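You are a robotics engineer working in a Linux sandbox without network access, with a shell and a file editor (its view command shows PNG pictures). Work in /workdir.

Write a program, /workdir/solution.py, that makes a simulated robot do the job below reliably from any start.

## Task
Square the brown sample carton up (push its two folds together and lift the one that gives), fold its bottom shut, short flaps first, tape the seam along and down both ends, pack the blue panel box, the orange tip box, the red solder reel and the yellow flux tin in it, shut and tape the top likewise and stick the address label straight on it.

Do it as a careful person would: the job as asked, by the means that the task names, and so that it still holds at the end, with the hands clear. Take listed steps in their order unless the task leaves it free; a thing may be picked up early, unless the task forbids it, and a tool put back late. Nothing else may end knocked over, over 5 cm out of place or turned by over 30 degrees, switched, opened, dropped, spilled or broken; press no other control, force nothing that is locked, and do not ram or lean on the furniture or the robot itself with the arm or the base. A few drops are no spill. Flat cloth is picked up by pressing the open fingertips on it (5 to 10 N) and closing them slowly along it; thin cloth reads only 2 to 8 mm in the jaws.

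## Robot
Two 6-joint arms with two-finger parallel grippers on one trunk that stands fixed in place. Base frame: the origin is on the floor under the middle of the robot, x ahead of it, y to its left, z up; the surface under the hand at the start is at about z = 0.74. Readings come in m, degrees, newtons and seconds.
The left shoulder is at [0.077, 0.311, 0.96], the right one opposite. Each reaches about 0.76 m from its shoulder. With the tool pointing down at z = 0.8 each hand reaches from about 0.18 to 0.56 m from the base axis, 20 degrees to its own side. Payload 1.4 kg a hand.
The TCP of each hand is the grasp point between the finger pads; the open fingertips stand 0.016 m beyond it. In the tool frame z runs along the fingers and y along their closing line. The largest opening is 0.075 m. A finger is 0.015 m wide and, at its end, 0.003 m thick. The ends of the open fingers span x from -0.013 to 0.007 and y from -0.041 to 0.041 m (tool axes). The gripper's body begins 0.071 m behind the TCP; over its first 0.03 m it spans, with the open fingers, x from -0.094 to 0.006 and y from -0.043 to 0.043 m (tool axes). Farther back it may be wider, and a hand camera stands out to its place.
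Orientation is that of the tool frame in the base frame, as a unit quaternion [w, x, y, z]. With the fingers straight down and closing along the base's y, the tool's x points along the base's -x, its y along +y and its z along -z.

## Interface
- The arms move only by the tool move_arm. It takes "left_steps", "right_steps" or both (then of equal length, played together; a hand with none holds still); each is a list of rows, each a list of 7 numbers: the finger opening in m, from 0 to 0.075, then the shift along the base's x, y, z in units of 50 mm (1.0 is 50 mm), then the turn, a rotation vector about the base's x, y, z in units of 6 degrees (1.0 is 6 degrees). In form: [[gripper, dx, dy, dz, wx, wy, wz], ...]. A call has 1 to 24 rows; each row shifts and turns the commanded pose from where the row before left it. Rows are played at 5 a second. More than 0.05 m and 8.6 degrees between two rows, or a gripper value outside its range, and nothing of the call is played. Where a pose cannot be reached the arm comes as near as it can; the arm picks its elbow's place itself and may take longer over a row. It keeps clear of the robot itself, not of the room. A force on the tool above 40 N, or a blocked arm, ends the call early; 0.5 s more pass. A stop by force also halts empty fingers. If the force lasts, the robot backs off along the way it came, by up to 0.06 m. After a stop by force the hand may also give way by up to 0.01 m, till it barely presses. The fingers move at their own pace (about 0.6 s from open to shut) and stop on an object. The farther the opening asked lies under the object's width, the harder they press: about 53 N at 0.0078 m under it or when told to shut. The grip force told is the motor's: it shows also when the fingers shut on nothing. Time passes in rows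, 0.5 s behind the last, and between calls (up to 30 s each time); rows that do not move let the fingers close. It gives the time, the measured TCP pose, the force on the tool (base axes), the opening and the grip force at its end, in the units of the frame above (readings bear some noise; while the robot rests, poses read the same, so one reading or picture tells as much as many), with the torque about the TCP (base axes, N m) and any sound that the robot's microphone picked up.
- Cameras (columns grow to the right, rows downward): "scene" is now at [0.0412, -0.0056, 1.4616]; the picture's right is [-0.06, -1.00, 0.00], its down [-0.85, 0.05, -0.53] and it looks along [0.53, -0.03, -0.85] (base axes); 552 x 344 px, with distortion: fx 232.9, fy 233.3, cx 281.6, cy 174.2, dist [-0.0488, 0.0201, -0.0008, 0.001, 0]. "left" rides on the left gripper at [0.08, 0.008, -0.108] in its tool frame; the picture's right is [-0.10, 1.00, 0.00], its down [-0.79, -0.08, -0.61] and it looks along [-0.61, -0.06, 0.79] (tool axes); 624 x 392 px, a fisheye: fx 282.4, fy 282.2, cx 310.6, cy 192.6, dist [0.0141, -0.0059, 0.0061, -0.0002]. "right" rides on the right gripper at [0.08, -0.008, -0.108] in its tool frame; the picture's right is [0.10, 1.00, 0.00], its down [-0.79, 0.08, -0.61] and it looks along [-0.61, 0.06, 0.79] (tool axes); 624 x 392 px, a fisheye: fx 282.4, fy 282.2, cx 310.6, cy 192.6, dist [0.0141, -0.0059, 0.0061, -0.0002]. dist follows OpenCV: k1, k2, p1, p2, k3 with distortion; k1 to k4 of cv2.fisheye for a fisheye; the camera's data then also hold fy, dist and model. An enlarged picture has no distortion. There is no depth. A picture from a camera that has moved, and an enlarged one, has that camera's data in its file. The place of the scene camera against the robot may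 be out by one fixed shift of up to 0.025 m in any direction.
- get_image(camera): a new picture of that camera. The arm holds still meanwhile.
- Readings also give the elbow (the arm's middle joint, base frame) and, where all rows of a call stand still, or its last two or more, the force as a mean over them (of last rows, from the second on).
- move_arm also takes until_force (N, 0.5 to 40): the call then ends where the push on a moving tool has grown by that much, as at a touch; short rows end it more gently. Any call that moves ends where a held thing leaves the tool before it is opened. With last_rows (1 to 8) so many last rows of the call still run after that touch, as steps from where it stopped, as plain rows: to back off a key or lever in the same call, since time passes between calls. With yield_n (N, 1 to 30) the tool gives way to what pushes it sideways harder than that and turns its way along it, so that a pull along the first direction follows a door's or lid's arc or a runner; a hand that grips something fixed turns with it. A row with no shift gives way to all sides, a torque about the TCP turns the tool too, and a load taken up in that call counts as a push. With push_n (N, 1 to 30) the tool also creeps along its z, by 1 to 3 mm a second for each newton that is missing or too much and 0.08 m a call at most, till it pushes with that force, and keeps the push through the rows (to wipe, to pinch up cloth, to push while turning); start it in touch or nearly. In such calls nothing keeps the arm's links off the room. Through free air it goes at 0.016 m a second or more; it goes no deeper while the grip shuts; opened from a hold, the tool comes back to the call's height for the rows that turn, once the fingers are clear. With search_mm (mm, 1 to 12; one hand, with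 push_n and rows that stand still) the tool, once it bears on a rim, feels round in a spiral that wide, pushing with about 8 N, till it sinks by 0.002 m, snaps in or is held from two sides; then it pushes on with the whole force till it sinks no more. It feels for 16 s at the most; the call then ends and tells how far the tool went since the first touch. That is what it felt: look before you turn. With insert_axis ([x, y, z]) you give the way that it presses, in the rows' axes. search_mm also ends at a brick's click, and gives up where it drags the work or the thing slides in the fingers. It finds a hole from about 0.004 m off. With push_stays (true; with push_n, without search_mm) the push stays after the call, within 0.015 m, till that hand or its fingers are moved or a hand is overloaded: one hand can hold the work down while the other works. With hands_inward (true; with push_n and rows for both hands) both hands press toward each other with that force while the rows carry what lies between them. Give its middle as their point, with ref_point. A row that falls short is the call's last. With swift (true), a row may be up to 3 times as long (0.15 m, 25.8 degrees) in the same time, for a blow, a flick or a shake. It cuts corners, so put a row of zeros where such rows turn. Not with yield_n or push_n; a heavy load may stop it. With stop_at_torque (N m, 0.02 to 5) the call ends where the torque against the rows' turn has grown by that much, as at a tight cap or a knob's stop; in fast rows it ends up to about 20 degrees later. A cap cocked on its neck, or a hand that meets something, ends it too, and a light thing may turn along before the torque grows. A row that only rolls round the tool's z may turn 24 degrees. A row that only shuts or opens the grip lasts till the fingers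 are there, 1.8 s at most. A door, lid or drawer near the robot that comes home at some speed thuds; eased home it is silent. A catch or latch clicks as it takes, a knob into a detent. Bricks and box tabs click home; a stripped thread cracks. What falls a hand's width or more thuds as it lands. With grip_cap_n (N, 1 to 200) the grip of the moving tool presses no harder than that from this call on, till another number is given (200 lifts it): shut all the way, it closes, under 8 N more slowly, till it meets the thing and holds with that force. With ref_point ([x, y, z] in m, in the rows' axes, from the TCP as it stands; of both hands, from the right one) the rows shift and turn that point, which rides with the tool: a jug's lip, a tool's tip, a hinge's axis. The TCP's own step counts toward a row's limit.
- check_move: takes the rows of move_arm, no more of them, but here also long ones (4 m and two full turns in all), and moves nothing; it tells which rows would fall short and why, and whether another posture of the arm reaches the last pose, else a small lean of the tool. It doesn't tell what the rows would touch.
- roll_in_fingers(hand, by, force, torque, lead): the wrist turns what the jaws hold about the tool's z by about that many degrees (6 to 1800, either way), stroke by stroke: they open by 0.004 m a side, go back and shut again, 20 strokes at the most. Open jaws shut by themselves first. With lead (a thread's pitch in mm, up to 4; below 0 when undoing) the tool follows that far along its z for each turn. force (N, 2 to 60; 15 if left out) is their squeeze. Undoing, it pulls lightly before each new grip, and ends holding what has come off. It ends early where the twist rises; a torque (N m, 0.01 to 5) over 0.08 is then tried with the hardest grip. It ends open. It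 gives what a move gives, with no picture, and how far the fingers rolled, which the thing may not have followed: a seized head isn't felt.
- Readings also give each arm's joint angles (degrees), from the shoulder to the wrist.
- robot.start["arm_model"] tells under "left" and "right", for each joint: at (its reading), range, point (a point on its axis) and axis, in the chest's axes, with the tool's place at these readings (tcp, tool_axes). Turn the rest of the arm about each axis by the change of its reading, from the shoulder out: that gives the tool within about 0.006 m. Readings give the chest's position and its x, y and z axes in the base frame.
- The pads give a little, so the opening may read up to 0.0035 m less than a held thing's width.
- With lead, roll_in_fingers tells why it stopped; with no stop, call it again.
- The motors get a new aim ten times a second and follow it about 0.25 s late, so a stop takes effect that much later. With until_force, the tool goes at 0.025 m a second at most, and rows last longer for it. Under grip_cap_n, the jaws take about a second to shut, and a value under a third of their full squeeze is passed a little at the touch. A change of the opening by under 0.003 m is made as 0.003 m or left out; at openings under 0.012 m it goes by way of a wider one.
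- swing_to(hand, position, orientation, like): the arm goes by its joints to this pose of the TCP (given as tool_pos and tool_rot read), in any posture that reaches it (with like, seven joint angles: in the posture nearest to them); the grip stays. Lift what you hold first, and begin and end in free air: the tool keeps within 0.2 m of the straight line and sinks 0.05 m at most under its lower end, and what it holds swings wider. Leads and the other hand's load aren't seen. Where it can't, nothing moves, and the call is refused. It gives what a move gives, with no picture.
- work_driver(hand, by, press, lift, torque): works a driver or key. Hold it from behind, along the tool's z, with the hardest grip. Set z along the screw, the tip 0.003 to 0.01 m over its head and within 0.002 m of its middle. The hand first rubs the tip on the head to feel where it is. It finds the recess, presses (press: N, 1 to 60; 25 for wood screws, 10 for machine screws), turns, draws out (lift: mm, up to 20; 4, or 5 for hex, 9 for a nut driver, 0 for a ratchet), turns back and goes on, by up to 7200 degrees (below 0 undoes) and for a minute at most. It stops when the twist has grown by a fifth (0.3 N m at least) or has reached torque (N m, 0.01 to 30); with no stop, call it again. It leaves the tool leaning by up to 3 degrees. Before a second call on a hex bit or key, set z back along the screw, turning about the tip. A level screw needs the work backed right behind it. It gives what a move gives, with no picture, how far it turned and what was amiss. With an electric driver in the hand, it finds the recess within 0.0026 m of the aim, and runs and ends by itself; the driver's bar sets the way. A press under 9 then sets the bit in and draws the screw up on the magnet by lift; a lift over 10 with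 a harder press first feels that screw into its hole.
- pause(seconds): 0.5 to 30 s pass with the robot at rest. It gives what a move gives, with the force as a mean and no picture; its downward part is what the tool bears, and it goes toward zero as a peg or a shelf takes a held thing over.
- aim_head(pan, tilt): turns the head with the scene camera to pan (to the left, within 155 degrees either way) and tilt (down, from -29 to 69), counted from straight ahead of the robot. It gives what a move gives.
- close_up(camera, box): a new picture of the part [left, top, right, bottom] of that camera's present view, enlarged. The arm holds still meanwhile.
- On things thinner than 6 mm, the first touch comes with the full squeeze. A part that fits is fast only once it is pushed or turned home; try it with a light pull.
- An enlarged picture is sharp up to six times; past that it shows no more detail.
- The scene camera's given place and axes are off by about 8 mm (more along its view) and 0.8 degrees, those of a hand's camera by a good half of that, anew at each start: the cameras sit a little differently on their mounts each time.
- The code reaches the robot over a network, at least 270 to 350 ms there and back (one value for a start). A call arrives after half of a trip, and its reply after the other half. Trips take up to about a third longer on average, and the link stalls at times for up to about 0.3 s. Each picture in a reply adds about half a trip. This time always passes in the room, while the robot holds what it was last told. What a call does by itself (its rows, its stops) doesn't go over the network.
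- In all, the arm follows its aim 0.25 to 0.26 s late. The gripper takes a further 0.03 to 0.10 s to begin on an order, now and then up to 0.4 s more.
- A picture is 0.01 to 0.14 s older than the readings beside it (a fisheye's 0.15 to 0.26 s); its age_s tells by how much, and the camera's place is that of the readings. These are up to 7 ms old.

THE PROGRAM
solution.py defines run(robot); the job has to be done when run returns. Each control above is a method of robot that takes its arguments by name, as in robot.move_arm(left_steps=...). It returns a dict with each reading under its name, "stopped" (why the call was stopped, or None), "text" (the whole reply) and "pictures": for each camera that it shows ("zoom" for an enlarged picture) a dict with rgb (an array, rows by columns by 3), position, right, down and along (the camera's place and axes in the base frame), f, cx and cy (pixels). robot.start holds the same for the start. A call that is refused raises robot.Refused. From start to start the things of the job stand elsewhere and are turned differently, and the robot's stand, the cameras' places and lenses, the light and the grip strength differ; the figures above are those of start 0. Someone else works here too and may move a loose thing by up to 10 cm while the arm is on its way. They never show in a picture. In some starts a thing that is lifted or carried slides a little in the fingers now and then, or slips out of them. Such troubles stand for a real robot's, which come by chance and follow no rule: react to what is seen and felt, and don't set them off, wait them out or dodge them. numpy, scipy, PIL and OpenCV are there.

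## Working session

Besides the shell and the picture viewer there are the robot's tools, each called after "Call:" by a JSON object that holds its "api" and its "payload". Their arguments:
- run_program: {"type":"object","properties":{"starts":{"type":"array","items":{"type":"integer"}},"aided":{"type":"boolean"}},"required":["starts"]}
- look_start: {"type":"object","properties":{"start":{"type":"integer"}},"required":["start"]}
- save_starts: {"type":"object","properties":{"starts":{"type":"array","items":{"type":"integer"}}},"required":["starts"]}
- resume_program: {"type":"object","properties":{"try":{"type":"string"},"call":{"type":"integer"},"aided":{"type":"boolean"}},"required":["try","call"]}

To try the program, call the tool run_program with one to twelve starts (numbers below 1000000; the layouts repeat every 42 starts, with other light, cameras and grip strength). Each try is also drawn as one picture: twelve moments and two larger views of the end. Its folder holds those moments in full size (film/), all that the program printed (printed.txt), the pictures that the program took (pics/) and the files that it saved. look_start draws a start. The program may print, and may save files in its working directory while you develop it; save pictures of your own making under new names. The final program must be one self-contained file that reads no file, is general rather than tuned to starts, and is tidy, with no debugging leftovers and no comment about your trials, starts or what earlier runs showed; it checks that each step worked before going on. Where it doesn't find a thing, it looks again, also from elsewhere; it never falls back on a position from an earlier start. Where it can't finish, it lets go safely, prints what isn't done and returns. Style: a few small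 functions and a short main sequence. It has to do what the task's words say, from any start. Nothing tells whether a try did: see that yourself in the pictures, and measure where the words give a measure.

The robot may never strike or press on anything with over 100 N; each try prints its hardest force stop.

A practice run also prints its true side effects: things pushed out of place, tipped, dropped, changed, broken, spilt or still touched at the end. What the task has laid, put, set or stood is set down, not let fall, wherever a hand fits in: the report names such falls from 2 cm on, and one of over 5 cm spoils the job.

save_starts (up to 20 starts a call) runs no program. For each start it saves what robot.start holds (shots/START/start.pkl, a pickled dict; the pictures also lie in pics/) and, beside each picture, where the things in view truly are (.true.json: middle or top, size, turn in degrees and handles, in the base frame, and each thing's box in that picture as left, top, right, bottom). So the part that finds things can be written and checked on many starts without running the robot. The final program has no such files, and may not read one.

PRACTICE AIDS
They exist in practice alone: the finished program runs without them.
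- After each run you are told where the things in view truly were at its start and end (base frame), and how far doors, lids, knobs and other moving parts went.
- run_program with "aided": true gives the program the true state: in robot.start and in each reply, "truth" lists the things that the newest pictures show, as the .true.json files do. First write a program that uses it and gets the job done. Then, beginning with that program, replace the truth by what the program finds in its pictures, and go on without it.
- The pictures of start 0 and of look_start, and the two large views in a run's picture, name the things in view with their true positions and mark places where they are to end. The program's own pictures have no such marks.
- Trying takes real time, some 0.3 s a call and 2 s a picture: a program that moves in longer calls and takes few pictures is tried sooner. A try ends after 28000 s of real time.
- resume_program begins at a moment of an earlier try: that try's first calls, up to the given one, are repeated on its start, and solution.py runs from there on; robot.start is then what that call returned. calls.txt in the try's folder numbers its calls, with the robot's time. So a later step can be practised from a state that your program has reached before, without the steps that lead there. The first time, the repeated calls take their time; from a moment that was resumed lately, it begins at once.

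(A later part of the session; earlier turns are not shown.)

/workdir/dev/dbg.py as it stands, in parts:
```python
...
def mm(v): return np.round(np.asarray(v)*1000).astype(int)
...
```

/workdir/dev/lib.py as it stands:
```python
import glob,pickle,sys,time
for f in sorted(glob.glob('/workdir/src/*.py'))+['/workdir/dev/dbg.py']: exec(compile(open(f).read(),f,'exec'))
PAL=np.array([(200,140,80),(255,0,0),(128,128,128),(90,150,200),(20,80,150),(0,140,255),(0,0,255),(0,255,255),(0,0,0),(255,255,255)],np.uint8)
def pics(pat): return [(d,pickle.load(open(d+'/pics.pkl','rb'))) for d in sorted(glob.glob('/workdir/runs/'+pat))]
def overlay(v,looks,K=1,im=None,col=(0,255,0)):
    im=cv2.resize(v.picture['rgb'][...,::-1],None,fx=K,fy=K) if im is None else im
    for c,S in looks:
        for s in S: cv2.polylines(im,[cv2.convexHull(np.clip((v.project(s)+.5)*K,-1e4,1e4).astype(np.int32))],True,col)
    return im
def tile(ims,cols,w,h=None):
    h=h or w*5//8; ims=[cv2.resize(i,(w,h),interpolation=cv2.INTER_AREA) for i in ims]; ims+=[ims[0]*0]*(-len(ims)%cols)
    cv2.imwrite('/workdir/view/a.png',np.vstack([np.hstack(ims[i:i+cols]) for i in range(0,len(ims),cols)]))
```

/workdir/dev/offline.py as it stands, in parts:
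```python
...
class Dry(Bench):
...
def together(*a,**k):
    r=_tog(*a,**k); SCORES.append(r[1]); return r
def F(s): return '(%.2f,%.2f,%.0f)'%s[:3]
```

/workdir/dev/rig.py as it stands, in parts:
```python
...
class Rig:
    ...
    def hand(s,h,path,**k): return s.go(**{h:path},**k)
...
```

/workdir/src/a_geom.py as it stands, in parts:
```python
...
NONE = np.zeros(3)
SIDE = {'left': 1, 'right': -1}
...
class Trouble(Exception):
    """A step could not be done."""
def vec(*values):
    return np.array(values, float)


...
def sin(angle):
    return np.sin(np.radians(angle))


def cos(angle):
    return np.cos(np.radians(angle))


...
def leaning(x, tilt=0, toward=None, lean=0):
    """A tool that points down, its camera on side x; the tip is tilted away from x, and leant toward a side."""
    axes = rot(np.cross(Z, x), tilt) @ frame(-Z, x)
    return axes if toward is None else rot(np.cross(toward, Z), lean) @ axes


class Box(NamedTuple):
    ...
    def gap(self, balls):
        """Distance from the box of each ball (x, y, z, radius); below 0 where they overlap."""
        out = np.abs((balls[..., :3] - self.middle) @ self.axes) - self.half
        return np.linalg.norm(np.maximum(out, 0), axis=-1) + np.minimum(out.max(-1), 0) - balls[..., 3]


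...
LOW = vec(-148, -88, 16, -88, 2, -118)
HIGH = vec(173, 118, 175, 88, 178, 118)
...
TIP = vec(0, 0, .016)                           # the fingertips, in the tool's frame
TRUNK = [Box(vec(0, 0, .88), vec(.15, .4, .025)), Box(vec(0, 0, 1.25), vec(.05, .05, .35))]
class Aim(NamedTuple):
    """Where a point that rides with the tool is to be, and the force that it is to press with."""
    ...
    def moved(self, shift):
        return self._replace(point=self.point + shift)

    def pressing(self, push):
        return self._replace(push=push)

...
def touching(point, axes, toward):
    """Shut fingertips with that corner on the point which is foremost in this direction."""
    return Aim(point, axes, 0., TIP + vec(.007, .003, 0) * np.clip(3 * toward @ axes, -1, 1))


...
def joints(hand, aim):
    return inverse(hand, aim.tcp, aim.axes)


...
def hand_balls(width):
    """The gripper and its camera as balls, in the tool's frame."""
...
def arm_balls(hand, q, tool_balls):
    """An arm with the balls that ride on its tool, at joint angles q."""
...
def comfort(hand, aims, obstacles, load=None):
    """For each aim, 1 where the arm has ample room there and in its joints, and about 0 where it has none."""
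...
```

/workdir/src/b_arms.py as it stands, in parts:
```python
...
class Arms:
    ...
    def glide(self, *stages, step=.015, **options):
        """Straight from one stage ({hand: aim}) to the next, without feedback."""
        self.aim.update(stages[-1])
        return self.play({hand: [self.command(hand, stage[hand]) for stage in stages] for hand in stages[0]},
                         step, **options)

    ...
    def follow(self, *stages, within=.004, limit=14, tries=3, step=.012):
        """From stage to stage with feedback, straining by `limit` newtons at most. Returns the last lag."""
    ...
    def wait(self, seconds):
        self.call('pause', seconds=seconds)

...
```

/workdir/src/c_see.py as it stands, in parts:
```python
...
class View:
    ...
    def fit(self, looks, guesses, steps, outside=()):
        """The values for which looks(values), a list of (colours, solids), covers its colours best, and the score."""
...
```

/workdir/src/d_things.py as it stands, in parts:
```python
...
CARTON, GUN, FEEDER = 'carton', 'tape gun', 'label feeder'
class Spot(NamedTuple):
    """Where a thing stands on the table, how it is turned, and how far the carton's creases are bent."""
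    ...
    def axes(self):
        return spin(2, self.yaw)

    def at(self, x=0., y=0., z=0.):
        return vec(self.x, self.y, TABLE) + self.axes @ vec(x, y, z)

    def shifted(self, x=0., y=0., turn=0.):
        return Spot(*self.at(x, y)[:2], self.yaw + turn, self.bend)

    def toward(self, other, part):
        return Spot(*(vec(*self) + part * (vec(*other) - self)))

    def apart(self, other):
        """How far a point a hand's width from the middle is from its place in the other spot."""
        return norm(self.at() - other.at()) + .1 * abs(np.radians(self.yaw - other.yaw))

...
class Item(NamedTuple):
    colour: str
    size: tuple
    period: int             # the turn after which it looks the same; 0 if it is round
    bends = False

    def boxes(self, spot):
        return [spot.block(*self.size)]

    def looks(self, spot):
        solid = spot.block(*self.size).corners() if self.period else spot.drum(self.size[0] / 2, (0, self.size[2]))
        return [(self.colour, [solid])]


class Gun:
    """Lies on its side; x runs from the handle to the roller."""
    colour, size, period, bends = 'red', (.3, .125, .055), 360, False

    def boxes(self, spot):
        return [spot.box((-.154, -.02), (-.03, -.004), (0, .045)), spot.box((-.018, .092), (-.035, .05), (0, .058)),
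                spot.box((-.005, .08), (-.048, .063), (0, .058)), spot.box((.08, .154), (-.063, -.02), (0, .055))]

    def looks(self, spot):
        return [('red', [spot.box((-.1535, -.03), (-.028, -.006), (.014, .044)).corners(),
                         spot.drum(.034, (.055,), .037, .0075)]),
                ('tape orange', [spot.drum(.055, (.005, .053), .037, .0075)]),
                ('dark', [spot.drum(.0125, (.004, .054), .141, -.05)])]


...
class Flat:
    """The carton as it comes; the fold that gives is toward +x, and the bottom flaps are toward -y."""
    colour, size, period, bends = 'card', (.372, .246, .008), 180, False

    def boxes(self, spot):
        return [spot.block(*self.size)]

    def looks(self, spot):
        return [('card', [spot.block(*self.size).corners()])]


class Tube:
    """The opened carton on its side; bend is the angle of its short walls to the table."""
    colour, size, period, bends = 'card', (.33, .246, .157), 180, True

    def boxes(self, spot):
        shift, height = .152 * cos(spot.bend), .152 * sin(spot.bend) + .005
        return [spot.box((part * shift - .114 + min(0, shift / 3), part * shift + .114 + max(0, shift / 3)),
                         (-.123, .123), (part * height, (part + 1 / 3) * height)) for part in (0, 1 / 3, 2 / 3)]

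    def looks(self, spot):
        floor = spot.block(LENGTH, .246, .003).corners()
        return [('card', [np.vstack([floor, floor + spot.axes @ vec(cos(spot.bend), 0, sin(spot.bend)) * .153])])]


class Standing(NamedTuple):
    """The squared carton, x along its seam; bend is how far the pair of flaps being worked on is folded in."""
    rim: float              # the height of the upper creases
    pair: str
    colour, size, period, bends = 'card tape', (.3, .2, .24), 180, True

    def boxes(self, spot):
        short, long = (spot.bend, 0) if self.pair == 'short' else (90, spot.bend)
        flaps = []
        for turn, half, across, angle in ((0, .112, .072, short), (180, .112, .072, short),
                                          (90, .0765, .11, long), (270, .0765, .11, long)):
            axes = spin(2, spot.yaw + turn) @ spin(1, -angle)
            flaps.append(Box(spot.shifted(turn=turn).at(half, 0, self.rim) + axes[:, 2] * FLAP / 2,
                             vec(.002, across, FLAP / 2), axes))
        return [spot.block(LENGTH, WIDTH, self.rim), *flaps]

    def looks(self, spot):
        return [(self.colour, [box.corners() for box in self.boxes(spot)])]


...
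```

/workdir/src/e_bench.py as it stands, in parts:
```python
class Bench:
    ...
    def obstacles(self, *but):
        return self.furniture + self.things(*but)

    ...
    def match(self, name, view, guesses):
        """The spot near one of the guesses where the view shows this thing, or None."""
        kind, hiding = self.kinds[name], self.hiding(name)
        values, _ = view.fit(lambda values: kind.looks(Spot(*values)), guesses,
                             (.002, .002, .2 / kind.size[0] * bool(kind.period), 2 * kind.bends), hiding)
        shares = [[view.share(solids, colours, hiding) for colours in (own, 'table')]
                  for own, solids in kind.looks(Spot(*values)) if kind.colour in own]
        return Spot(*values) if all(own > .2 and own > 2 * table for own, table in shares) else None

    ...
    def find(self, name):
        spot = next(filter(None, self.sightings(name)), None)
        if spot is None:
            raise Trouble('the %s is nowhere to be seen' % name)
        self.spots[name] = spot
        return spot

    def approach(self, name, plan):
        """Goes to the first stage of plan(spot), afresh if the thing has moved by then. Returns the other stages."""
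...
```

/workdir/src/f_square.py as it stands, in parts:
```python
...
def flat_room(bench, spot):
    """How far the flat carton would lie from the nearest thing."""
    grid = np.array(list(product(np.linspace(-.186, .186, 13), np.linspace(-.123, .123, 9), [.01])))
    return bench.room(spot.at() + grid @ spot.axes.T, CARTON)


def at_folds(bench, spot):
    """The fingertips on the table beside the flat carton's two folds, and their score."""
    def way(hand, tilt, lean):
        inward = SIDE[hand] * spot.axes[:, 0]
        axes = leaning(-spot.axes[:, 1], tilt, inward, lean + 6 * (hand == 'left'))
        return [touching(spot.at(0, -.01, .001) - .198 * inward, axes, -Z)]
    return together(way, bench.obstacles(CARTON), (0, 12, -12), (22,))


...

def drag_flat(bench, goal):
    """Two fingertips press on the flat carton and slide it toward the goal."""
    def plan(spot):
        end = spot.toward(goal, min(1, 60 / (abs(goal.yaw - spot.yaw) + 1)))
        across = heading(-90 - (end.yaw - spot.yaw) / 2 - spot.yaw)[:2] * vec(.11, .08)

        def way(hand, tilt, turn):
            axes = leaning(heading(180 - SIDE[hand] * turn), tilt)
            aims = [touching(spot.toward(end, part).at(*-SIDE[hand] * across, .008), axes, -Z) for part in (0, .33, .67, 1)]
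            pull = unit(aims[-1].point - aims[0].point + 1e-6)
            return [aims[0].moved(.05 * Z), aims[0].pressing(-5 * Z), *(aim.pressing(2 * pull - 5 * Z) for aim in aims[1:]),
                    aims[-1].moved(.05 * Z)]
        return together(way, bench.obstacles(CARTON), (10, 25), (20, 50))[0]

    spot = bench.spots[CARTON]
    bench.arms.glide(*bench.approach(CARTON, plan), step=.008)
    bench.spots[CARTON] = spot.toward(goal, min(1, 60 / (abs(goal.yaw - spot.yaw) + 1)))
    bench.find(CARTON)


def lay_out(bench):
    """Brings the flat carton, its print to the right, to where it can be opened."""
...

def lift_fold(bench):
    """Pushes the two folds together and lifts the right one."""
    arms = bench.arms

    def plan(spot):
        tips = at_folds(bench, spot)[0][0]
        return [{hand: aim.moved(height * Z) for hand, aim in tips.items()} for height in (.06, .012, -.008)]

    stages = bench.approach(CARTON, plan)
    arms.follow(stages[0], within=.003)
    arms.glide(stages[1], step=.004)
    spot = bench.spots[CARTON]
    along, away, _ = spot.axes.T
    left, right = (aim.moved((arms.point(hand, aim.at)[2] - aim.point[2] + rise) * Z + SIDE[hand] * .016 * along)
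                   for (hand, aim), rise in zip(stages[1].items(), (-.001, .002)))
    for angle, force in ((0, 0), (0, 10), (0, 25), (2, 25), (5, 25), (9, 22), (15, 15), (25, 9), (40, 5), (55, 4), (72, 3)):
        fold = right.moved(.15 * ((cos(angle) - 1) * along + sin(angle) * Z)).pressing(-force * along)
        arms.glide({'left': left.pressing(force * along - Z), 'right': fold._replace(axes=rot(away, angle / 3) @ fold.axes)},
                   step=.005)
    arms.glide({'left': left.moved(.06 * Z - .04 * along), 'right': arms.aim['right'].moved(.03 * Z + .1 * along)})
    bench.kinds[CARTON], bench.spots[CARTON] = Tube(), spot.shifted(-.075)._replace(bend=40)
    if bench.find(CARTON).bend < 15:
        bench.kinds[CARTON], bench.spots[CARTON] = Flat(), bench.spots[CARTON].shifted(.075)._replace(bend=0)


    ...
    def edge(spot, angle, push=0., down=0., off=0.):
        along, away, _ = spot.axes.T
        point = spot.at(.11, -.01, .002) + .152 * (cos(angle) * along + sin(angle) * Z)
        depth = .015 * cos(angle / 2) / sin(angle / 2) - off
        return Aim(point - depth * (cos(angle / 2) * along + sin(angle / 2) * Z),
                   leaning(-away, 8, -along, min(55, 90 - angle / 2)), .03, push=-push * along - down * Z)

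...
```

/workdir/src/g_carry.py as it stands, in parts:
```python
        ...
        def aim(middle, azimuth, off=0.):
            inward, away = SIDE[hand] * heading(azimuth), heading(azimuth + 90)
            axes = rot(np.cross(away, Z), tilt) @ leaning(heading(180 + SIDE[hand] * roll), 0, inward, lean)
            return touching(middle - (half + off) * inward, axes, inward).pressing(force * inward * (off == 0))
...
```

```bash
cd /workdir && cat dev/e3.py dev/e4.py dev/e5.py dev/e6.py dev/e7.py dev/e8.py dev/e9.py; for r in runs/0{10,11,12,13,14,15,16,17,18}*; do echo $r; grep -h -E "true|C " $r/log.txt $r/printed.txt 2>/dev/null | cut -c1-150 | tail -8; done
```

```text
def cpose(g):
    C=g.truth['C']; u=rot(Z,C['yaw'])@X; return A(*C['centre'][:2],.74),u,np.cross(Z,u)
def run(robot):
    g=Rig(robot); c,u,v=cpose(g)
    a=c-.05*u; b=c+.17*u
    g.go(left=[tipat(a+.16*Z,DOWN,0),tipat(a+.02*Z,DOWN,0)],right=[tipat(b+.16*Z,DOWN,0),tipat(b+.02*Z,DOWN,0)])
    g.go(left=tipat(a+.002*Z,DOWN),right=tipat(b+.002*Z,DOWN),step=.004)
    c2=A(.385,.025,.74); u2=rot(Z,-102)@X
    a2=c2-.05*u2; b2=c2+.17*u2
    g.go(left=loaded('left',tipat(a2+.002*Z,DOWN),unit(a2-a)*2),right=loaded('right',tipat(b2+.002*Z,DOWN),unit(b2-b)*2),step=.006); g.st('dragged')

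    g.go(left=tipat(a2+.07*Z,DOWN),right=tipat(b2+.07*Z,DOWN))
    peek(g,'free'); c,u,v=cpose(g)
    RL=lambda t: rot(v,-t)@frame(-Z,-v)
    RR=lambda t: rot(v,t)@frame(-Z,-v)
    L=c-.125*u; Rr=c+.278*u; tl=28; tr=22
    g.go(left=[tipat(L+.07*Z,RL(tl),0),tipat(L+.015*Z,RL(tl),0)],right=[tipat(Rr+.07*Z,RR(tr),0),tipat(Rr+.015*Z,RR(tr),0)])
    g.go(left=tipat(L-.008*Z,RL(tl)),right=tipat(Rr-.008*Z,RR(tr)),step=.004)
    peek(g,'down')
    zl=tipof(g,'left')[2]-.74; zr=tipof(g,'right')[2]-.74; log(zl,zr)
    L=L+Z*zl+.012*u; Rr=Rr+Z*(zr+.002)-.015*u
    for F in (2,6,10,15,20):
        g.go(left=loaded('left',tipat(L,RL(tl)),F*u-Z*1),right=loaded('right',tipat(Rr,RR(tr)),-F*u),step=.004); peek(g,'F%d'%F)

    g.go(right=loaded('right',tipat(Rr+.02*Z,RR(tr)),-F*u),step=.004); peek(g,'lift')
def run(robot):
    g=Rig(robot)
    u=-Y; v=X
    RL=lambda t: rot(v,-t)@frame(-Z,-v)
    RR=lambda t: rot(v,t)@frame(-Z,-v)
    L=A(.338,.105,.741); H=A(.338,-.112,.743)
    def to(th,F,tl,tr,sh,r=.146):
        t=np.radians(th); d=r*(np.cos(t)*u+np.sin(t)*Z)
        g.go(left=loaded('left',tipat(L+sh*u,RL(tl)),F*u),right=loaded('right',tipat(H+sh*u+d,RR(tr)),-F*u-.5*F*Z*(th>60)),step=.006); peek(g,'th%d'%th,A(.37,-.05,.8))
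    to(60,2,35,40,.06)
    to(75,2,50,45,.06,.14)
    to(90,2,55,45,.06,.135)
    to(70,0,55,45,.06,.13)
    to(50,0,55,45,.06,.13)
    to(90,2,55,45,.06,.135)
    to(115,2,62,45,.06,.135)
    to(90,0,62,45,.06,.13)
    to(60,0,62,45,.06,.13)
import re
def row(a,b,w=0): return [w,*map(float,(b[0]-a[0])/.05),*map(float,np.degrees(rv(b[1]@a[1].T))/6)]
def run(robot):
    g=Rig(robot)
    g.go(left=(A(.38,.10,.85),DOWN,0),right=(A(.38,-.3,.85),DOWN,0))
    def probe(tag,a,d,n=22):
        s=g.cmd['right']; rows=[row(s,(A(.38,-.3,.85),a[1])),row((A(.38,-.3,.85),a[1]),a)]+[[0,*map(float,d/.05),0,0,0]]*n
        t=g.r.check_move(right_steps=rows)['text']
        m=re.search(r'row (\d+): (.*?); short by ([\d.]+)',t)
        if m: k=int(m[1])-2; log(tag,'stop at',a[0]+d*k-unit(d)*float(m[3]),k,m[2])
        else: log(tag,t[:100])
    for y in(-.45,-.3,-.15,0):
        for z in(.74,.80,.86,.93):
            probe('down',(A(.36,y,z),DOWN),A(-.012,0,0))
    for y in(-.3,-.1):
        for z in(.76,.84):
            probe('camleft',(A(.36,y,z),frame(-Z,Y if y<-.2 else A(-1,1,0))),A(-.012,0,0))
    for y in(-.3,-.1):
        for z in(.80,.9):
            probe('fwd45',(A(.50,y,z),rot(Y,-45)@DOWN),A(-.012,0,0))
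    probe('other down',(A(.38,-.1,.85),DOWN),A(0,.01,0))
    probe('other lean',(A(.38,-.1,.85),rot(X,40)@DOWN),A(0,.01,0))
    probe('other lean80',(A(.38,-.1,.85),rot(X,80)@DOWN),A(0,.01,0))
    probe('other lean80 high',(A(.38,-.1,.95),rot(X,60)@DOWN),A(0,.01,0))
    g.call('aim_head',pan=-30,tilt=69); g.shot('scene')
    g.go(right=(A(.36,-.1,.83),rot(Y,25)@frame(-Z,A(-1,-.6,0)),.075)); g.shot('right')
def run(robot):
    g=Rig(robot)
    u=-Y; v=X
    RL=lambda t: rot(v,-t)@frame(-Z,-v)
    RR=lambda t: rot(v,t)@frame(-Z,-v)
    L=A(.338,.105,.741); H=A(.338,-.112,.743)
    def to(th,F,tl,tr,sh,r=.146,pk=True):
        t=np.radians(th); d=r*(np.cos(t)*u+np.sin(t)*Z)
        g.go(left=loaded('left',tipat(L+sh*u,RL(tl)),F*u),right=loaded('right',tipat(H+sh*u+d,RR(tr)),-F*u-.5*F*Z*(th>60)),step=.01)
        if pk: peek(g,'th%d'%th,A(.37,-.05,.8))
    to(90,0,55,45,.06,.135,False)
    to(70,0,50,45,.06,.14,False)
    to(45,0,45,45,.06,.15)
    to(25,0,45,40,.06,.16)
    to(25,0,45,30,.06,.19)
    g.call('pause',seconds=10); peek(g,'wait',A(.37,-.05,.8))
def run(robot):
    g=Rig(robot)
    G=guntruth(g); k=ggrasp(20,0,-.085,-.002)
    a=comp(G,k)
    g.hand('right',[up(a,.12,.06),up(a,0)]); g.grip('right',0); g.st('grip')
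    c=G[0]+G[1]@A(.037,.0075,0)
    def turned(d): R=rot(Z,d); return c+R@(G[0]-c),R@G[1]
    g.hand('right',[up(comp(turned(d),k),.004) for d in (15,30,45,55)],turn=4); g.st('turned')
    g.grip('right',.06); g.hand('right',up(g.cmd['right'],.12)); 
    peek(g,'t',A(.42,-.3,.78),.16); gt(g)
    G=guntruth(g); k=ggrasp(10,1,-.05,-.004); a=comp(G,k); log('ik',ik('right',*a[:2]))
    q0=ik('right',*g.cmd['right'][:2]); q1=ik('right',*up(a,.12)[:2])
    g.hand('right',[(*fk('right',q0+(q1-q0)*t),.06) for t in np.linspace(0,1,9)[1:]])
    g.hand('right',up(a,0)); g.st('at'); g.shot('right'); g.grip('right',0); g.st('grip')
    g.hand('right',up(a,.15),step=.015); peek(g,'lift',A(.42,-.3,.92),.16); gt(g); g.shot('right')
    g.call('pause',seconds=2); g.st('pause')
    g.mem['k']=k
    b=comp(gunpose(A(.39,-.10,.86),rot(Z,110)@X,20),k); log('ik',ik('right',*b[:2]))
    q0=ik('right',*g.cmd['right'][:2]); q1=ik('right',*b[:2])
    g.hand('right',[(*fk('right',q0+(q1-q0)*t),0) for t in np.linspace(0,1,9)[1:]],turn=5)
    peek(g,'over',A(.39,-.1,.9),.2); gt(g); g.shot('right')
def run(robot):
    g=Rig(robot); k=g.mem['k']; m=rot(Z,96)@X
    T=A(.40,-.10,.78)
    jmove(g,'left',(*look_pose('left',T,.36,-62,22),.075))
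    ref=g.shot('left')
    def see(tag):
        P=roller(g,k); u=project(ref,P); h=62
        g.zoom('left',[u[0]-h,u[1]-1.2*h,u[0]+h,u[1]+.8*h]); log(tag,'#',g.n,'roller',P,'F',g.force('right'),'dq',wrench(g,'right'),'C',g.truth.get('C',{}).get('centre'))
    def to(P,b,F=0*Z,**o): g.hand('right',gunhand(gunpose(P,m,b),k,F),step=.008,turn=3,**o)
    P=A(.405,-.16,.7655)
    to(P+.03*Z,20); see('above')
    to(P,20); see('touch')
    to(P,20,-6*Z); see('press')
    to(P+.05*m,20,-6*Z); see('pull5')
    to(P+.10*m,20,-6*Z); see('pull10')
    to(P+.13*m+.03*Z,20); see('lift')
def run(robot):
    g=Rig(robot)
    u=-Y; v=X
    RL=lambda t: rot(v,-t)@frame(-Z,-v)
    RR=lambda t: rot(v,t)@frame(-Z,-v)
    c=A(.345,-.062,.74); w=.03; P=A(.37,-.02,.8)
    H=c+.11*u+.002*Z-.01*v; L=c-.113*u-.01*v
    def vee(th,F,off=0):
        t=np.radians(th); e=H+.152*(np.cos(t)*u+np.sin(t)*Z); b=np.cos(t/2)*u+np.sin(t/2)*Z
        return loaded('right',tipat(e-b*((w/2)/np.tan(t/2)-off),RR(min(55,90-th/2)),w),F)
    g.go(left=tipat(L+.001*Z,RL(38)),right=vee(57,0*Z,.05))
    g.go(right=vee(57,0*Z,.005),step=.008); peek(g,'in',P)
    g.go(left=loaded('left',tipat(L,RL(38)),1.5*u),right=[vee(t,-2*u-Z*max(0,t-65)/5) for t in (65,75,85,90)],step=.008); peek(g,'90',P)
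    g.go(right=vee(92,-2*u-8*Z),step=.008)
    g.go(left=[tipat(L-.02*u+.01*Z,RL(38)),tipat(L-.07*u+.12*Z,RL(38)),tipat(L-.2*u+.2*Z,RL(20))]); peek(g,'leftoff',P)
    g.go(right=[vee(t,-1.5*u-Z*f) for t,f in ((100,7),(110,6),(120,5))],step=.008); peek(g,'120',P)
    g.go(right=[vee(t,-1*u-Z*f) for t,f in ((130,4),(140,3),(148,3))],step=.008); peek(g,'148',P)
    g.go(right=[vee(t,-Z*f) for t,f in ((140,2),(130,2),(120,2),(110,1),(100,1),(90,0))],step=.008); peek(g,'back',P)
    g.go(right=vee(85,0*Z,.05),step=.008); peek(g,'off',P)
    g.call('pause',seconds=15); peek(g,'wait',P)
runs/010_start0
    C [0.415, -0.003, 0.742] -118.0 0 [0.22, 0.096, 0.004] bbf=0 btf=0 bw=178 fbf=0 lbf=0 ltf=0 lw=2 rbf=0 rw=2
    C [0.415, -0.003, 0.742] -118.0 0 [0.22, 0.096, 0.004] btf=0 bw=178 fbf=0 ftf=0 lbf=0 ltf=0 lw=2 rbf=0 rw=2
    C [0.414, -0.003, 0.742] -118.0 0 [0.22, 0.096, 0.004] bbf=0 btf=0 bw=178 fbf=0 lbf=0 ltf=0 lw=2 rbf=0 rw=2
    C [0.414, -0.003, 0.742] -118.0 0 [0.22, 0.096, 0.004] btf=0 bw=178 fbf=0 ftf=0 lbf=0 ltf=0 lw=2 rbf=0 rw=2
    C [0.414, -0.003, 0.742] -118.0 0 [0.22, 0.096, 0.004] btf=0 bw=178 fbf=0 ftf=0 lbf=0 ltf=0 lw=2 rbf=0 rw=2
    C [0.414, -0.003, 0.742] -118.0 0 [0.22, 0.096, 0.004] btf=0 bw=178 fbf=0 ftf=0 lbf=0 ltf=0 lw=2 rbf=0 rw=2
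    C [0.414, -0.003, 0.742] -118.0 0 [0.22, 0.096, 0.004] btf=0 bw=178 fbf=0 ftf=0 lbf=0 ltf=0 lw=2 rbf=0 rw=2
    C [0.414, -0.003, 0.742] -118.0 0 [0.22, 0.096, 0.004] btf=0 bw=178 fbf=0 ftf=0 lbf=0 ltf=0 lw=2 rbf=0 rw=2
runs/011_start0
runs/012_start0
    C [0.398, 0.027, 0.742] -101.0 0 [0.22, 0.096, 0.004] bbf=0 btf=0 bw=178 fbf=0 lbf=0 ltf=0 lw=2 rbf=0 rw=2
    C [0.398, 0.027, 0.742] -101.0 0 [0.22, 0.096, 0.004] bw=178 fbf=0 lbf=0 ltf=0 lw=2 rbf=0 rw=2
    C [0.397, 0.029, 0.742] -100.0 0 [0.22, 0.096, 0.004] bbf=0 bw=178 ftf=0 lbf=0 ltf=0 lw=2 rbf=0 rw=2
    C [0.386, 0.015, 0.742] -95.0 0 [0.22, 0.096, 0.004] bbf=0 btf=0 bw=178 lbf=0 ltf=0 lw=2 rbf=0 rw=2
    C [0.383, -0.002, 0.745] -93.0 1 [0.22, 0.096, 0.004] bbf=0 btf=0 bw=178 ftf=0 lbf=0 ltf=0 lw=2 rbf=0 rw=2
    C [0.381, -0.022, 0.75] -91.0 3 [0.22, 0.096, 0.004] bbf=0 btf=0 bw=178 ftf=0 lbf=0 ltf=0 lw=2 rbf=0 rw=2
    C [0.376, -0.042, 0.758] -89.0 5 [0.22, 0.096, 0.004] bbf=0 btf=0 bw=178 ftf=0 lbf=0 ltf=0 lw=2 rbf=0 rw=2
    C [0.376, -0.042, 0.758] -89.0 5 [0.22, 0.096, 0.004] bbf=0 btf=0 bw=178 ftf=0 lbf=0 ltf=0 lw=2 rbf=0 rw=2
runs/013_start0
    C [0.348, -0.001, 0.742] -90.0 0 [0.22, 0.096, 0.004] bbf=0 btf=0 bw=178 ftf=0 lbf=0 ltf=0 lw=2 rbf=0 rw=2
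    C [0.348, -0.001, 0.742] -90.0 0 [0.22, 0.096, 0.004] bbf=0 bw=178 fbf=0 lbf=0 ltf=0 lw=2 rbf=0 rw=2
    C [0.35, 0.007, 0.742] -91.0 0 [0.22, 0.096, 0.004] bbf=0 bw=178 fbf=0 lbf=0 ltf=0 lw=2 rbf=0 rw=2
    C [0.35, 0.007, 0.742] -91.0 0 [0.22, 0.096, 0.004] bbf=0 bw=178 fbf=0 lbf=0 ltf=0 lw=2 rbf=0 rw=2
    C [0.35, 0.006, 0.742] -90.0 0 [0.22, 0.096, 0.004] bbf=0 bw=178 fbf=0 lbf=0 ltf=0 lw=2 rbf=0 rw=2
    C [0.351, 0.006, 0.742] -90.0 0 [0.22, 0.096, 0.004] bbf=0 bw=178 fbf=0 lbf=0 ltf=0 lw=2 rbf=0 rw=2
    C [0.351, 0.006, 0.742] -90.0 0 [0.22, 0.096, 0.004] bbf=0 bw=177 fbf=0 lbf=0 ltf=0 lw=2 rbf=0 rw=2
    C [0.351, 0.006, 0.742] -90.0 0 [0.22, 0.096, 0.004] bbf=0 bw=177 fbf=0 lbf=0 ltf=0 lw=2 rbf=0 rw=2
runs/014_start0
    C [0.35, 0.006, 0.744] -90.0 1 [0.22, 0.096, 0.004] bbf=0 btf=0 bw=178 fbf=0 ftf=0 lbf=0 ltf=0 lw=2
    C [0.35, 0.006, 0.746] -91.0 2 [0.22, 0.096, 0.004] bbf=0 btf=0 bw=178 fbf=0 ftf=0 lbf=0 ltf=0 lw=2
    C [0.35, 0.006, 0.749] -91.0 4 [0.22, 0.096, 0.004] bbf=0 btf=0 bw=178 fbf=0 ftf=0 lbf=0 ltf=0 lw=2
    C [0.35, 0.005, 0.753] -91.0 6 [0.22, 0.096, 0.004] bbf=0 btf=0 bw=178 fbf=0 ftf=0 lbf=0 ltf=0 lw=2
    C [0.35, 0.006, 0.76] -90.0 9 [0.22, 0.096, 0.004] bbf=0 btf=0 bw=178 fbf=0 ftf=0 lbf=0 ltf=0 lw=2
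    C [0.352, 0.008, 0.769] -90.0 14 [0.22, 0.096, 0.004] bbf=0 btf=0 bw=178 fbf=0 ftf=0 lbf=0 ltf=0 lw=2
    C [0.354, 0.012, 0.775] -88.0 17 [0.22, 0.096, 0.004] bbf=0 btf=0 bw=178 fbf=0 ftf=0 lbf=0 ltf=0 lw=2
runs/015_start0
    C [0.351, 0.006, 0.742] -90.0 0 [0.22, 0.096, 0.004] bbf=0 bw=176 fbf=0 lbf=0 ltf=0 lw=3 rbf=0 rw=3
    C [0.351, 0.006, 0.742] -90.0 0 [0.22, 0.096, 0.004] bbf=0 bw=172 fbf=0 lbf=0 ltf=0 lw=7 rbf=0 rw=7
    C [0.35, 0.005, 0.742] -91.0 0 [0.22, 0.096, 0.004] bbf=0 bw=168 fbf=0 lbf=0 ltf=0 lw=11 rbf=0 rw=11
    C [0.35, 0.004, 0.742] -91.0 0 [0.22, 0.096, 0.004] bbf=0 bw=163 fbf=0 lbf=0 ltf=0 lw=16 rbf=0 rw=16
    C [0.35, 0.004, 0.742] -91.0 0 [0.22, 0.096, 0.004] bbf=0 btf=0 bw=153 fbf=0 lbf=0 ltf=0 lw=26 rbf=0 rw=26
    C [0.35, 0.003, 0.742] -91.0 0 [0.22, 0.096, 0.004] bbf=0 bw=136 fbf=0 lbf=0 ltf=0 lw=43 rbf=0 rtf=0 rw=43
    C [0.35, -0.002, 0.743] -91.0 0 [0.22, 0.096, 0.004] bbf=0 bw=120 fbf=0 lbf=0 ltf=0 lw=59 rbf=0 rtf=0 rw=59
runs/016_start0
    C [0.352, -0.054, 0.742] -91.0 0 [0.22, 0.096, 0.004] bbf=0 bw=107 fbf=0 lbf=0 ltf=0 lw=72 rbf=0 rtf=0 rw=72
    C [0.349, -0.056, 0.743] -90.0 1 [0.22, 0.096, 0.004] bbf=0 bw=89 fbf=0 lbf=0 ltf=0 lw=90 rbf=0 rtf=0 rw=90
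    C [0.349, -0.056, 0.742] -90.0 0 [0.22, 0.096, 0.004] bbf=0 bw=107 fbf=0 lbf=0 ltf=0 lw=72 rbf=0 rtf=0 rw=72
    C [0.349, -0.056, 0.742] -90.0 0 [0.22, 0.096, 0.004] bbf=0 bw=127 fbf=0 lbf=0 ltf=0 lw=52 rbf=0 rtf=0 rw=52
    C [0.35, -0.056, 0.743] -90.0 1 [0.22, 0.096, 0.004] bbf=0 bw=88 fbf=0 lbf=0 ltf=0 lw=91 rbf=0 rtf=0 rw=91
    C [0.347, -0.062, 0.744] -90.0 1 [0.22, 0.096, 0.004] bbf=0 bw=63 fbf=0 lbf=0 ltf=0 lw=117 rbf=0 rtf=0 rw=117
    C [0.346, -0.063, 0.744] -91.0 1 [0.22, 0.096, 0.004] bbf=0 bw=87 fbf=0 lbf=0 ltf=0 lw=92 rbf=0 rtf=0 rw=92
    C [0.346, -0.063, 0.743] -91.0 0 [0.22, 0.096, 0.004] bbf=0 bw=115 fbf=0 lbf=0 ltf=0 lw=64 rbf=0 rtf=0 rw=64
runs/017_start0
    C [0.345, -0.062, 0.742] -90.0 0 [0.22, 0.096, 0.004] bbf=0 bw=122 fbf=0 lbf=0 ltf=0 lw=57 rbf=0 rtf=0 rw=57
    C [0.345, -0.062, 0.742] -90.0 0 [0.22, 0.096, 0.004] bbf=0 bw=122 fbf=0 lbf=0 ltf=0 lw=57 rbf=0 rtf=0 rw=57
    C [0.345, -0.062, 0.742] -90.0 0 [0.22, 0.096, 0.004] bbf=0 bw=122 fbf=0 lbf=0 ltf=0 lw=57 rbf=0 rtf=0 rw=57
    C [0.345, -0.062, 0.742] -90.0 0 [0.22, 0.096, 0.004] bbf=0 bw=123 fbf=0 lbf=0 ltf=0 lw=56 rbf=0 rtf=0 rw=56
runs/018_start0
    C [0.383, 0.045, 0.742] -84.0 0 [0.22, 0.096, 0.004] bbf=0 btf=0 bw=178 rbf=0 rw=2
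    C [0.383, 0.045, 0.742] -84.0 0 [0.22, 0.096, 0.004] bbf=0 btf=0 bw=178 rbf=0 rw=2
    C [0.383, 0.045, 0.742] -84.0 0 [0.22, 0.096, 0.004] bbf=0 btf=0 bw=178 fbf=0 ftf=0 lbf=0 lw=2
```

View /workdir/runs/047_start8/film.png

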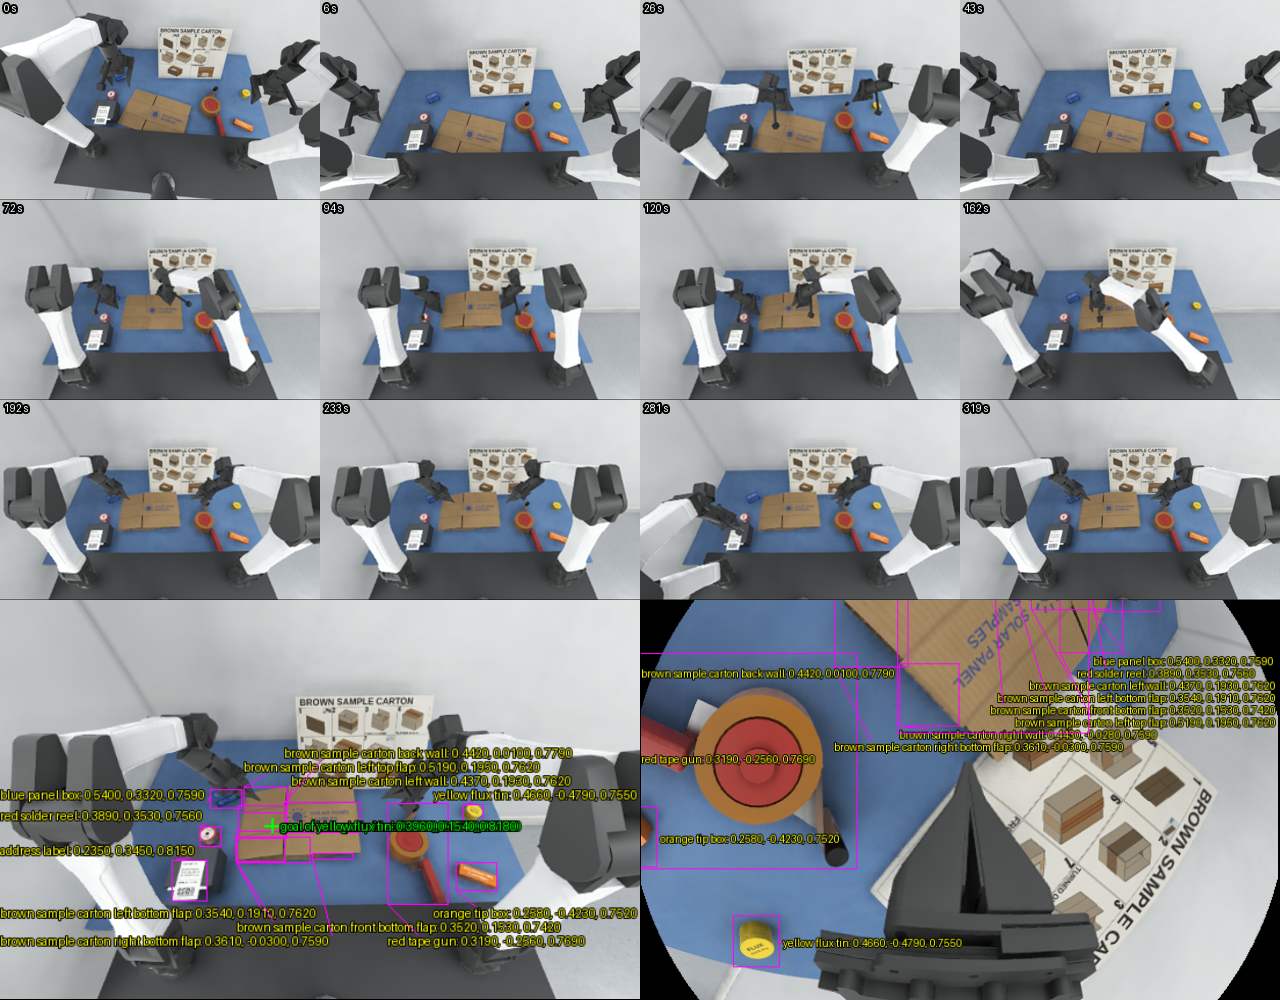

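```bash
cd /workdir && python3 - <<'EOF'
s=open('src/f_square.py').read()
i=s.index('def lift_fold')
s=s[:i]+'''def open_out(bench, most):
    """Pushes the folds together, lifts the right one, and holds it past square till the creases have set."""
    arms = bench.arms

    def plan(spot):
        tips = at_folds(bench, spot, spot.bend)[0][0]
        return [{hand: aim.moved(height * Z - SIDE[hand] * .014 * spot.axes[:, 0]) for hand, aim in tips.items()}
                for height in (.06, .012, -.006)]

    near, down = bench.approach(CARTON, plan)
    arms.follow(near, within=.003)
    arms.glide(down, step=.004)
    spot = bench.spots[CARTON]
    tilts = {hand: np.degrees(np.arcsin(aim.axes[:, 2] @ spot.axes[:, 1])) for hand, aim in down.items()}
    rises = {hand: (arms.point(hand, aim.at)[2] - aim.point[2] - .006) * Z for hand, aim in down.items()}

    def stage(angle, force):
        left, right = (at_fold(hand, spot, angle, tilts[hand]).moved(rises[hand]) for hand in SIDE)
        wall = spot.axes @ vec(cos(angle), 0, sin(angle))
        return {'left': left.pressing(force * spot.axes[:, 0] - Z if angle < 20 else -Z), 'right': right.pressing(-force * wall)}

    strokes = ((0, 10), (0, 25), (2, 25), (5, 25), (9, 22), (15, 15), (25, 9), (37, 6), (50, 4), (63, 3), (76, 4), (90, 7))
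    for angle, force in strokes:
        if angle >= spot.bend - 5:
            arms.follow(stage(angle, force), within=.008, tries=1 + (angle > 20), step=.005)
    foot = arms.aim['left'].pressing(NONE)
    arms.glide(*({'left': foot.moved(spot.axes @ shift)} for shift in ((-.03, 0, .01), (-.07, 0, .1), (-.17, 0, .17))))
    for angle in np.linspace(100, most, 5):
        arms.follow({'right': stage(angle, 11 - angle / 20)['right']}, within=.008, tries=2, step=.008)
    arms.wait(25)
    for angle in np.linspace(most - 12, 92, 4):
        arms.follow({'right': stage(angle, 2)['right']}, tries=1, step=.008)
    arms.glide({'right': arms.aim['right'].pressing(NONE).moved(spot.axes @ vec(.04, 0, .04))})
    bench.spots[CARTON] = spot._replace(bend=90)
    bench.find(CARTON)


def square_up(bench):
    lay_out(bench)
    bench.kinds[CARTON], bench.spots[CARTON] = Tube(), bench.spots[CARTON].shifted(-.075)
    for most in (145, 148, 151, 154, 155):
        open_out(bench, most)
        if bench.spots[CARTON].bend > 83:
            return
    raise Trouble('the carton does not open')
'''
i=s.index('def at_folds'); j=s.index('def drag_flat')
s=s[:i]+'''def at_fold(hand, spot, angle, tilt):
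    """The left fingertips at the foot of the opening carton, or the right ones astride its upper right edge."""
    along, away, _ = spot.axes.T
    if hand == 'left':
        return touching(spot.at(-.11, -.01, .001), leaning(-away, tilt, along, 28 + angle / 18), -Z)
    lean, reach = (np.interp(angle, (0, 25, 90, 160), values) for values in ((22, 28, 45, 10), (.149, .148, .131, .136)))
    point = spot.at(.11 + reach * cos(angle), -.01, .001 + reach * sin(angle))
    return Aim(point, leaning(-away, tilt, -along, lean), .03, TIP - .015 * Y)


def at_folds(bench, spot, angle):
    """The easiest way for both hands to open the carton, and its score."""
    def way(hand, tilt):
        return [at_fold(hand, spot, angle, tilt), at_fold(hand, spot, angle, tilt).moved(-SIDE[hand] * .014 * spot.axes[:, 0]),
                at_fold(hand, spot, 90, tilt), at_fold(hand, spot, 145 * (hand == 'right'), tilt)]
    return together(way, bench.obstacles(CARTON), (6, -6, 18))


def place_to_open(bench):
    """The spot near the flat carton's own that leaves most room for it and the hands."""
    spot = bench.spots[CARTON]
    spots = [Spot(x, y, yaw) for x in np.arange(max(.3, bench.near + .1), .53, .02)
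             for y in np.arange(-.12, .13, .015) for yaw in range(-120, -59, 10)]

    def score(goal):
        halfway = flat_room(bench, spot.toward(goal, .5))
        on_table = min(goal.at(.2)[0], goal.at(-.2)[0]) - bench.near - .06
        return min(flat_room(bench, goal) / .02, 1) + min(halfway / .04, 0) + min(on_table / .02, 0) - (
            goal.apart(spot) + 1.5 * abs(goal.x - .38) + abs(goal.yaw + 90) / 150)

    spots = sorted([spot] * int(abs(spot.yaw + 90) < 30) + spots, key=score)[-120:]
    return max(spots, key=lambda goal: score(goal) + 2 * min(at_folds(bench, goal.shifted(-.075), 0)[1], .6) + .1 * (goal is spot))


'''+s[j:]
open('src/f_square.py','w').write(s)

s=open('src/d_things.py').read()
s=s.replace("    bends = False\n","    bends = ()              # the bends to try, if it has creases\n")
s=s.replace("360, False","360, ()").replace("180, False","180, ()")
s=s.replace("(.33, .246, .157), 180, True","(.33, .246, .157), 180, (5, 45, 90)").replace("(.3, .2, .24), 180, True","(.3, .2, .24), 180, (0, 50, 90)")
open('src/d_things.py','w').write(s)
s=open('src/e_bench.py').read()
s=s.replace("2 * kind.bends)","2 * bool(kind.bends))")
s=s.replace("""        values, _ = view.fit(""","""        guesses = guesses + [guess._replace(bend=bend) for guess in guesses for bend in kind.bends]
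        values, _ = view.fit(""")
open('src/e_bench.py','w').write(s)
EOF
cat > /tmp/t.py <<'EOF'
exec(open('/workdir/dev/offline.py').read())
s=Spot(.4,0,-90); a=at_fold('right',s,0,0); print(a.point,a.tcp, a.axes)
for n in range(20):
    t=time.time(); b=Dry(n); s=b.spots[CARTON]; g=place_to_open(b); o=[n,F(s),F(g),'room',mm(flat_room(b,g)),'c %.2f'%at_folds(b,g.shifted(-.075),0)[1],'near',b.near]
    print(*o,'%.0fs'%(time.time()-t))
EOF
python3 /tmp/t.py
```

```text
[ 0.39  -0.259  0.741] [ 0.39   -0.2511  0.7615] [[-1.     -0.     -0.    ]
 [-0.      0.9272  0.3746]
 [-0.      0.3746 -0.9272]]
0 (0.39,-0.03,-84) (0.38,0.00,-100) room 28 c 0.54 near 0.22399999999999998 2s
1 (0.50,0.07,-92) (0.42,0.00,-80) room 20 c -0.12 near 0.324 2s
2 (0.46,-0.01,-108) (0.37,-0.01,-80) room 33 c 0.39 near 0.27399999999999997 2s
3 (0.46,0.03,-90) (0.45,0.04,-110) room 6 c 0.54 near 0.27399999999999997 2s
4 (0.51,-0.02,-90) (0.42,-0.04,-80) room 25 c -0.18 near 0.324 2s
5 (0.47,0.01,-92) (0.37,0.03,-80) room 15 c 0.40 near 0.27399999999999997 2s
6 (0.27,-0.07,-111) (0.36,0.04,-100) room 22 c 0.27 near 0.18 2s
7 (0.41,-0.07,-90) (0.38,-0.06,-110) room 12 c 0.79 near 0.22399999999999998 2s
8 (0.29,0.07,-106) (0.38,0.08,-90) room 25 c 0.65 near 0.18 2s
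9 (0.41,-0.02,-90) (0.38,0.00,-110) room 8 c 0.79 near 0.22399999999999998 2s
10 (0.46,-0.02,-90) (0.45,0.00,-110) room 8 c 0.69 near 0.27399999999999997 2s
11 (0.51,-0.02,-90) (0.42,-0.04,-80) room 25 c -0.18 near 0.324 2s
12 (0.42,-0.04,-100) (0.52,-0.01,-90) room 4 c 0.54 near 0.18 2s
13 (0.51,-0.01,-7) (0.40,0.04,-60) room 21 c 0.57 near 0.22399999999999998 2s
14 (0.43,-0.11,-79) (0.45,-0.07,-100) room -1 c -0.19 near 0.27399999999999997 2s
15 (0.40,0.05,-64) (0.36,0.08,-90) room 35 c 0.71 near 0.18 2s
16 (0.40,0.02,-96) (0.46,0.04,-80) room 32 c 0.54 near 0.18 2s
17 (0.46,0.03,-90) (0.45,0.04,-110) room 13 c 0.54 near 0.27399999999999997 2s
18 (0.40,-0.08,-87) (0.38,-0.06,-110) room 12 c 0.69 near 0.22399999999999998 2s
19 (0.32,0.01,-87) (0.34,-0.03,-90) room 64 c 0.61 near 0.18 2s
```

```bash
cd /workdir && cat >> dev/dbg.py <<'EOF'
def why(hand,aims,obstacles,load=None):
    c=comfort(hand,aims,obstacles,load); i=int(c.argmin()); aim=aims[i]; q=joints(hand,aim); m=np.minimum(q-LOW,HIGH-q)
    if m.min()/14<=c[i]+1e-6: return '%s[%d] %.2f J%d=%.0f'%(hand[0],i,c[i],m.argmin()+1,q[m.argmin()])
    best=min(obstacles+TRUNK,key=lambda box: comfort(hand,[aim],[box],load)[0]+1e-6*(box is not TRUNK[0])); tool=hand_balls(aim.grip)
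    if load is not None: tool=np.vstack([tool,load])
    B=arm_balls(hand,q,tool); g=best.gap(B); k=int((g+np.r_[np.full(13,-.03),-np.minimum(.2*(TIP[2]-tool[:,2]),.022)]).argmin())
    return '%s[%d] %.2f %s gap %d to %s'%(hand[0],i,c[i],'link%d'%k if k<13 else 'tool%s'%mm(tool[k-13,:3]),g[k]*1000,mm(best.middle))
EOF
cat > /tmp/t.py <<'EOF'
exec(open('/workdir/dev/offline.py').read())
for n in (1,2,4,6,14):
    b=Dry(n); s=b.spots[CARTON]; g=place_to_open(b); print(n,F(g),{k.split()[-1]:F(v) for k,v in b.spots.items()})
    for g in (g,g._replace(yaw=-90),g._replace(yaw=-110,x=g.x+.04)):
        S,c=at_folds(b,g.shifted(-.075),0); print('  ',F(g),mm(flat_room(b,g)),[why(h,[s[h] for s in S],b.obstacles(CARTON)) for h in SIDE])
EOF
python3 /tmp/t.py
```

```text
1 (0.42,0.00,-80) {'gun': '(0.52,-0.26,10)', 'carton': '(0.50,0.07,-92)', 'feeder': '(0.48,0.34,-90)', 'box': '(0.60,-0.43,-138)', 'reel': '(0.62,0.31,157)', 'tin': '(0.44,-0.39,170)'}
   (0.42,0.00,-80) 20 ['l[2] 0.20 tool[-76  25 -88] gap 0 to [481 335 778]', 'r[1] -0.06 tool[-55 -24 -36] gap -4 to [ 554 -242  769]']
   (0.42,0.00,-90) 1 ['l[2] -0.10 tool[-33  25 -88] gap -6 to [481 335 778]', 'r[0] 0.60 tool[  4 -17  13] gap -1 to [674   0 640]']
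   (0.46,0.00,-110) -10 ['l[1] 0.34 tool[-12  25 -88] gap 4 to [481 335 778]', 'r[0] 0.79 tool[  4 -17  13] gap 0 to [674   0 640]']Traceback (most recent call last):
  File "/tmp/t.py", line 3, in <module>
    b=Dry(n); s=b.spots[CARTON]; g=place_to_open(b); print(n,F(g),{k.split()[-1]:F(v) for k,v in b.spots.items()})
  File "<string>", line 14, in __init__
  File "<string>", line 8, in __init__
TypeError: list indices must be integers or slices, not str
```

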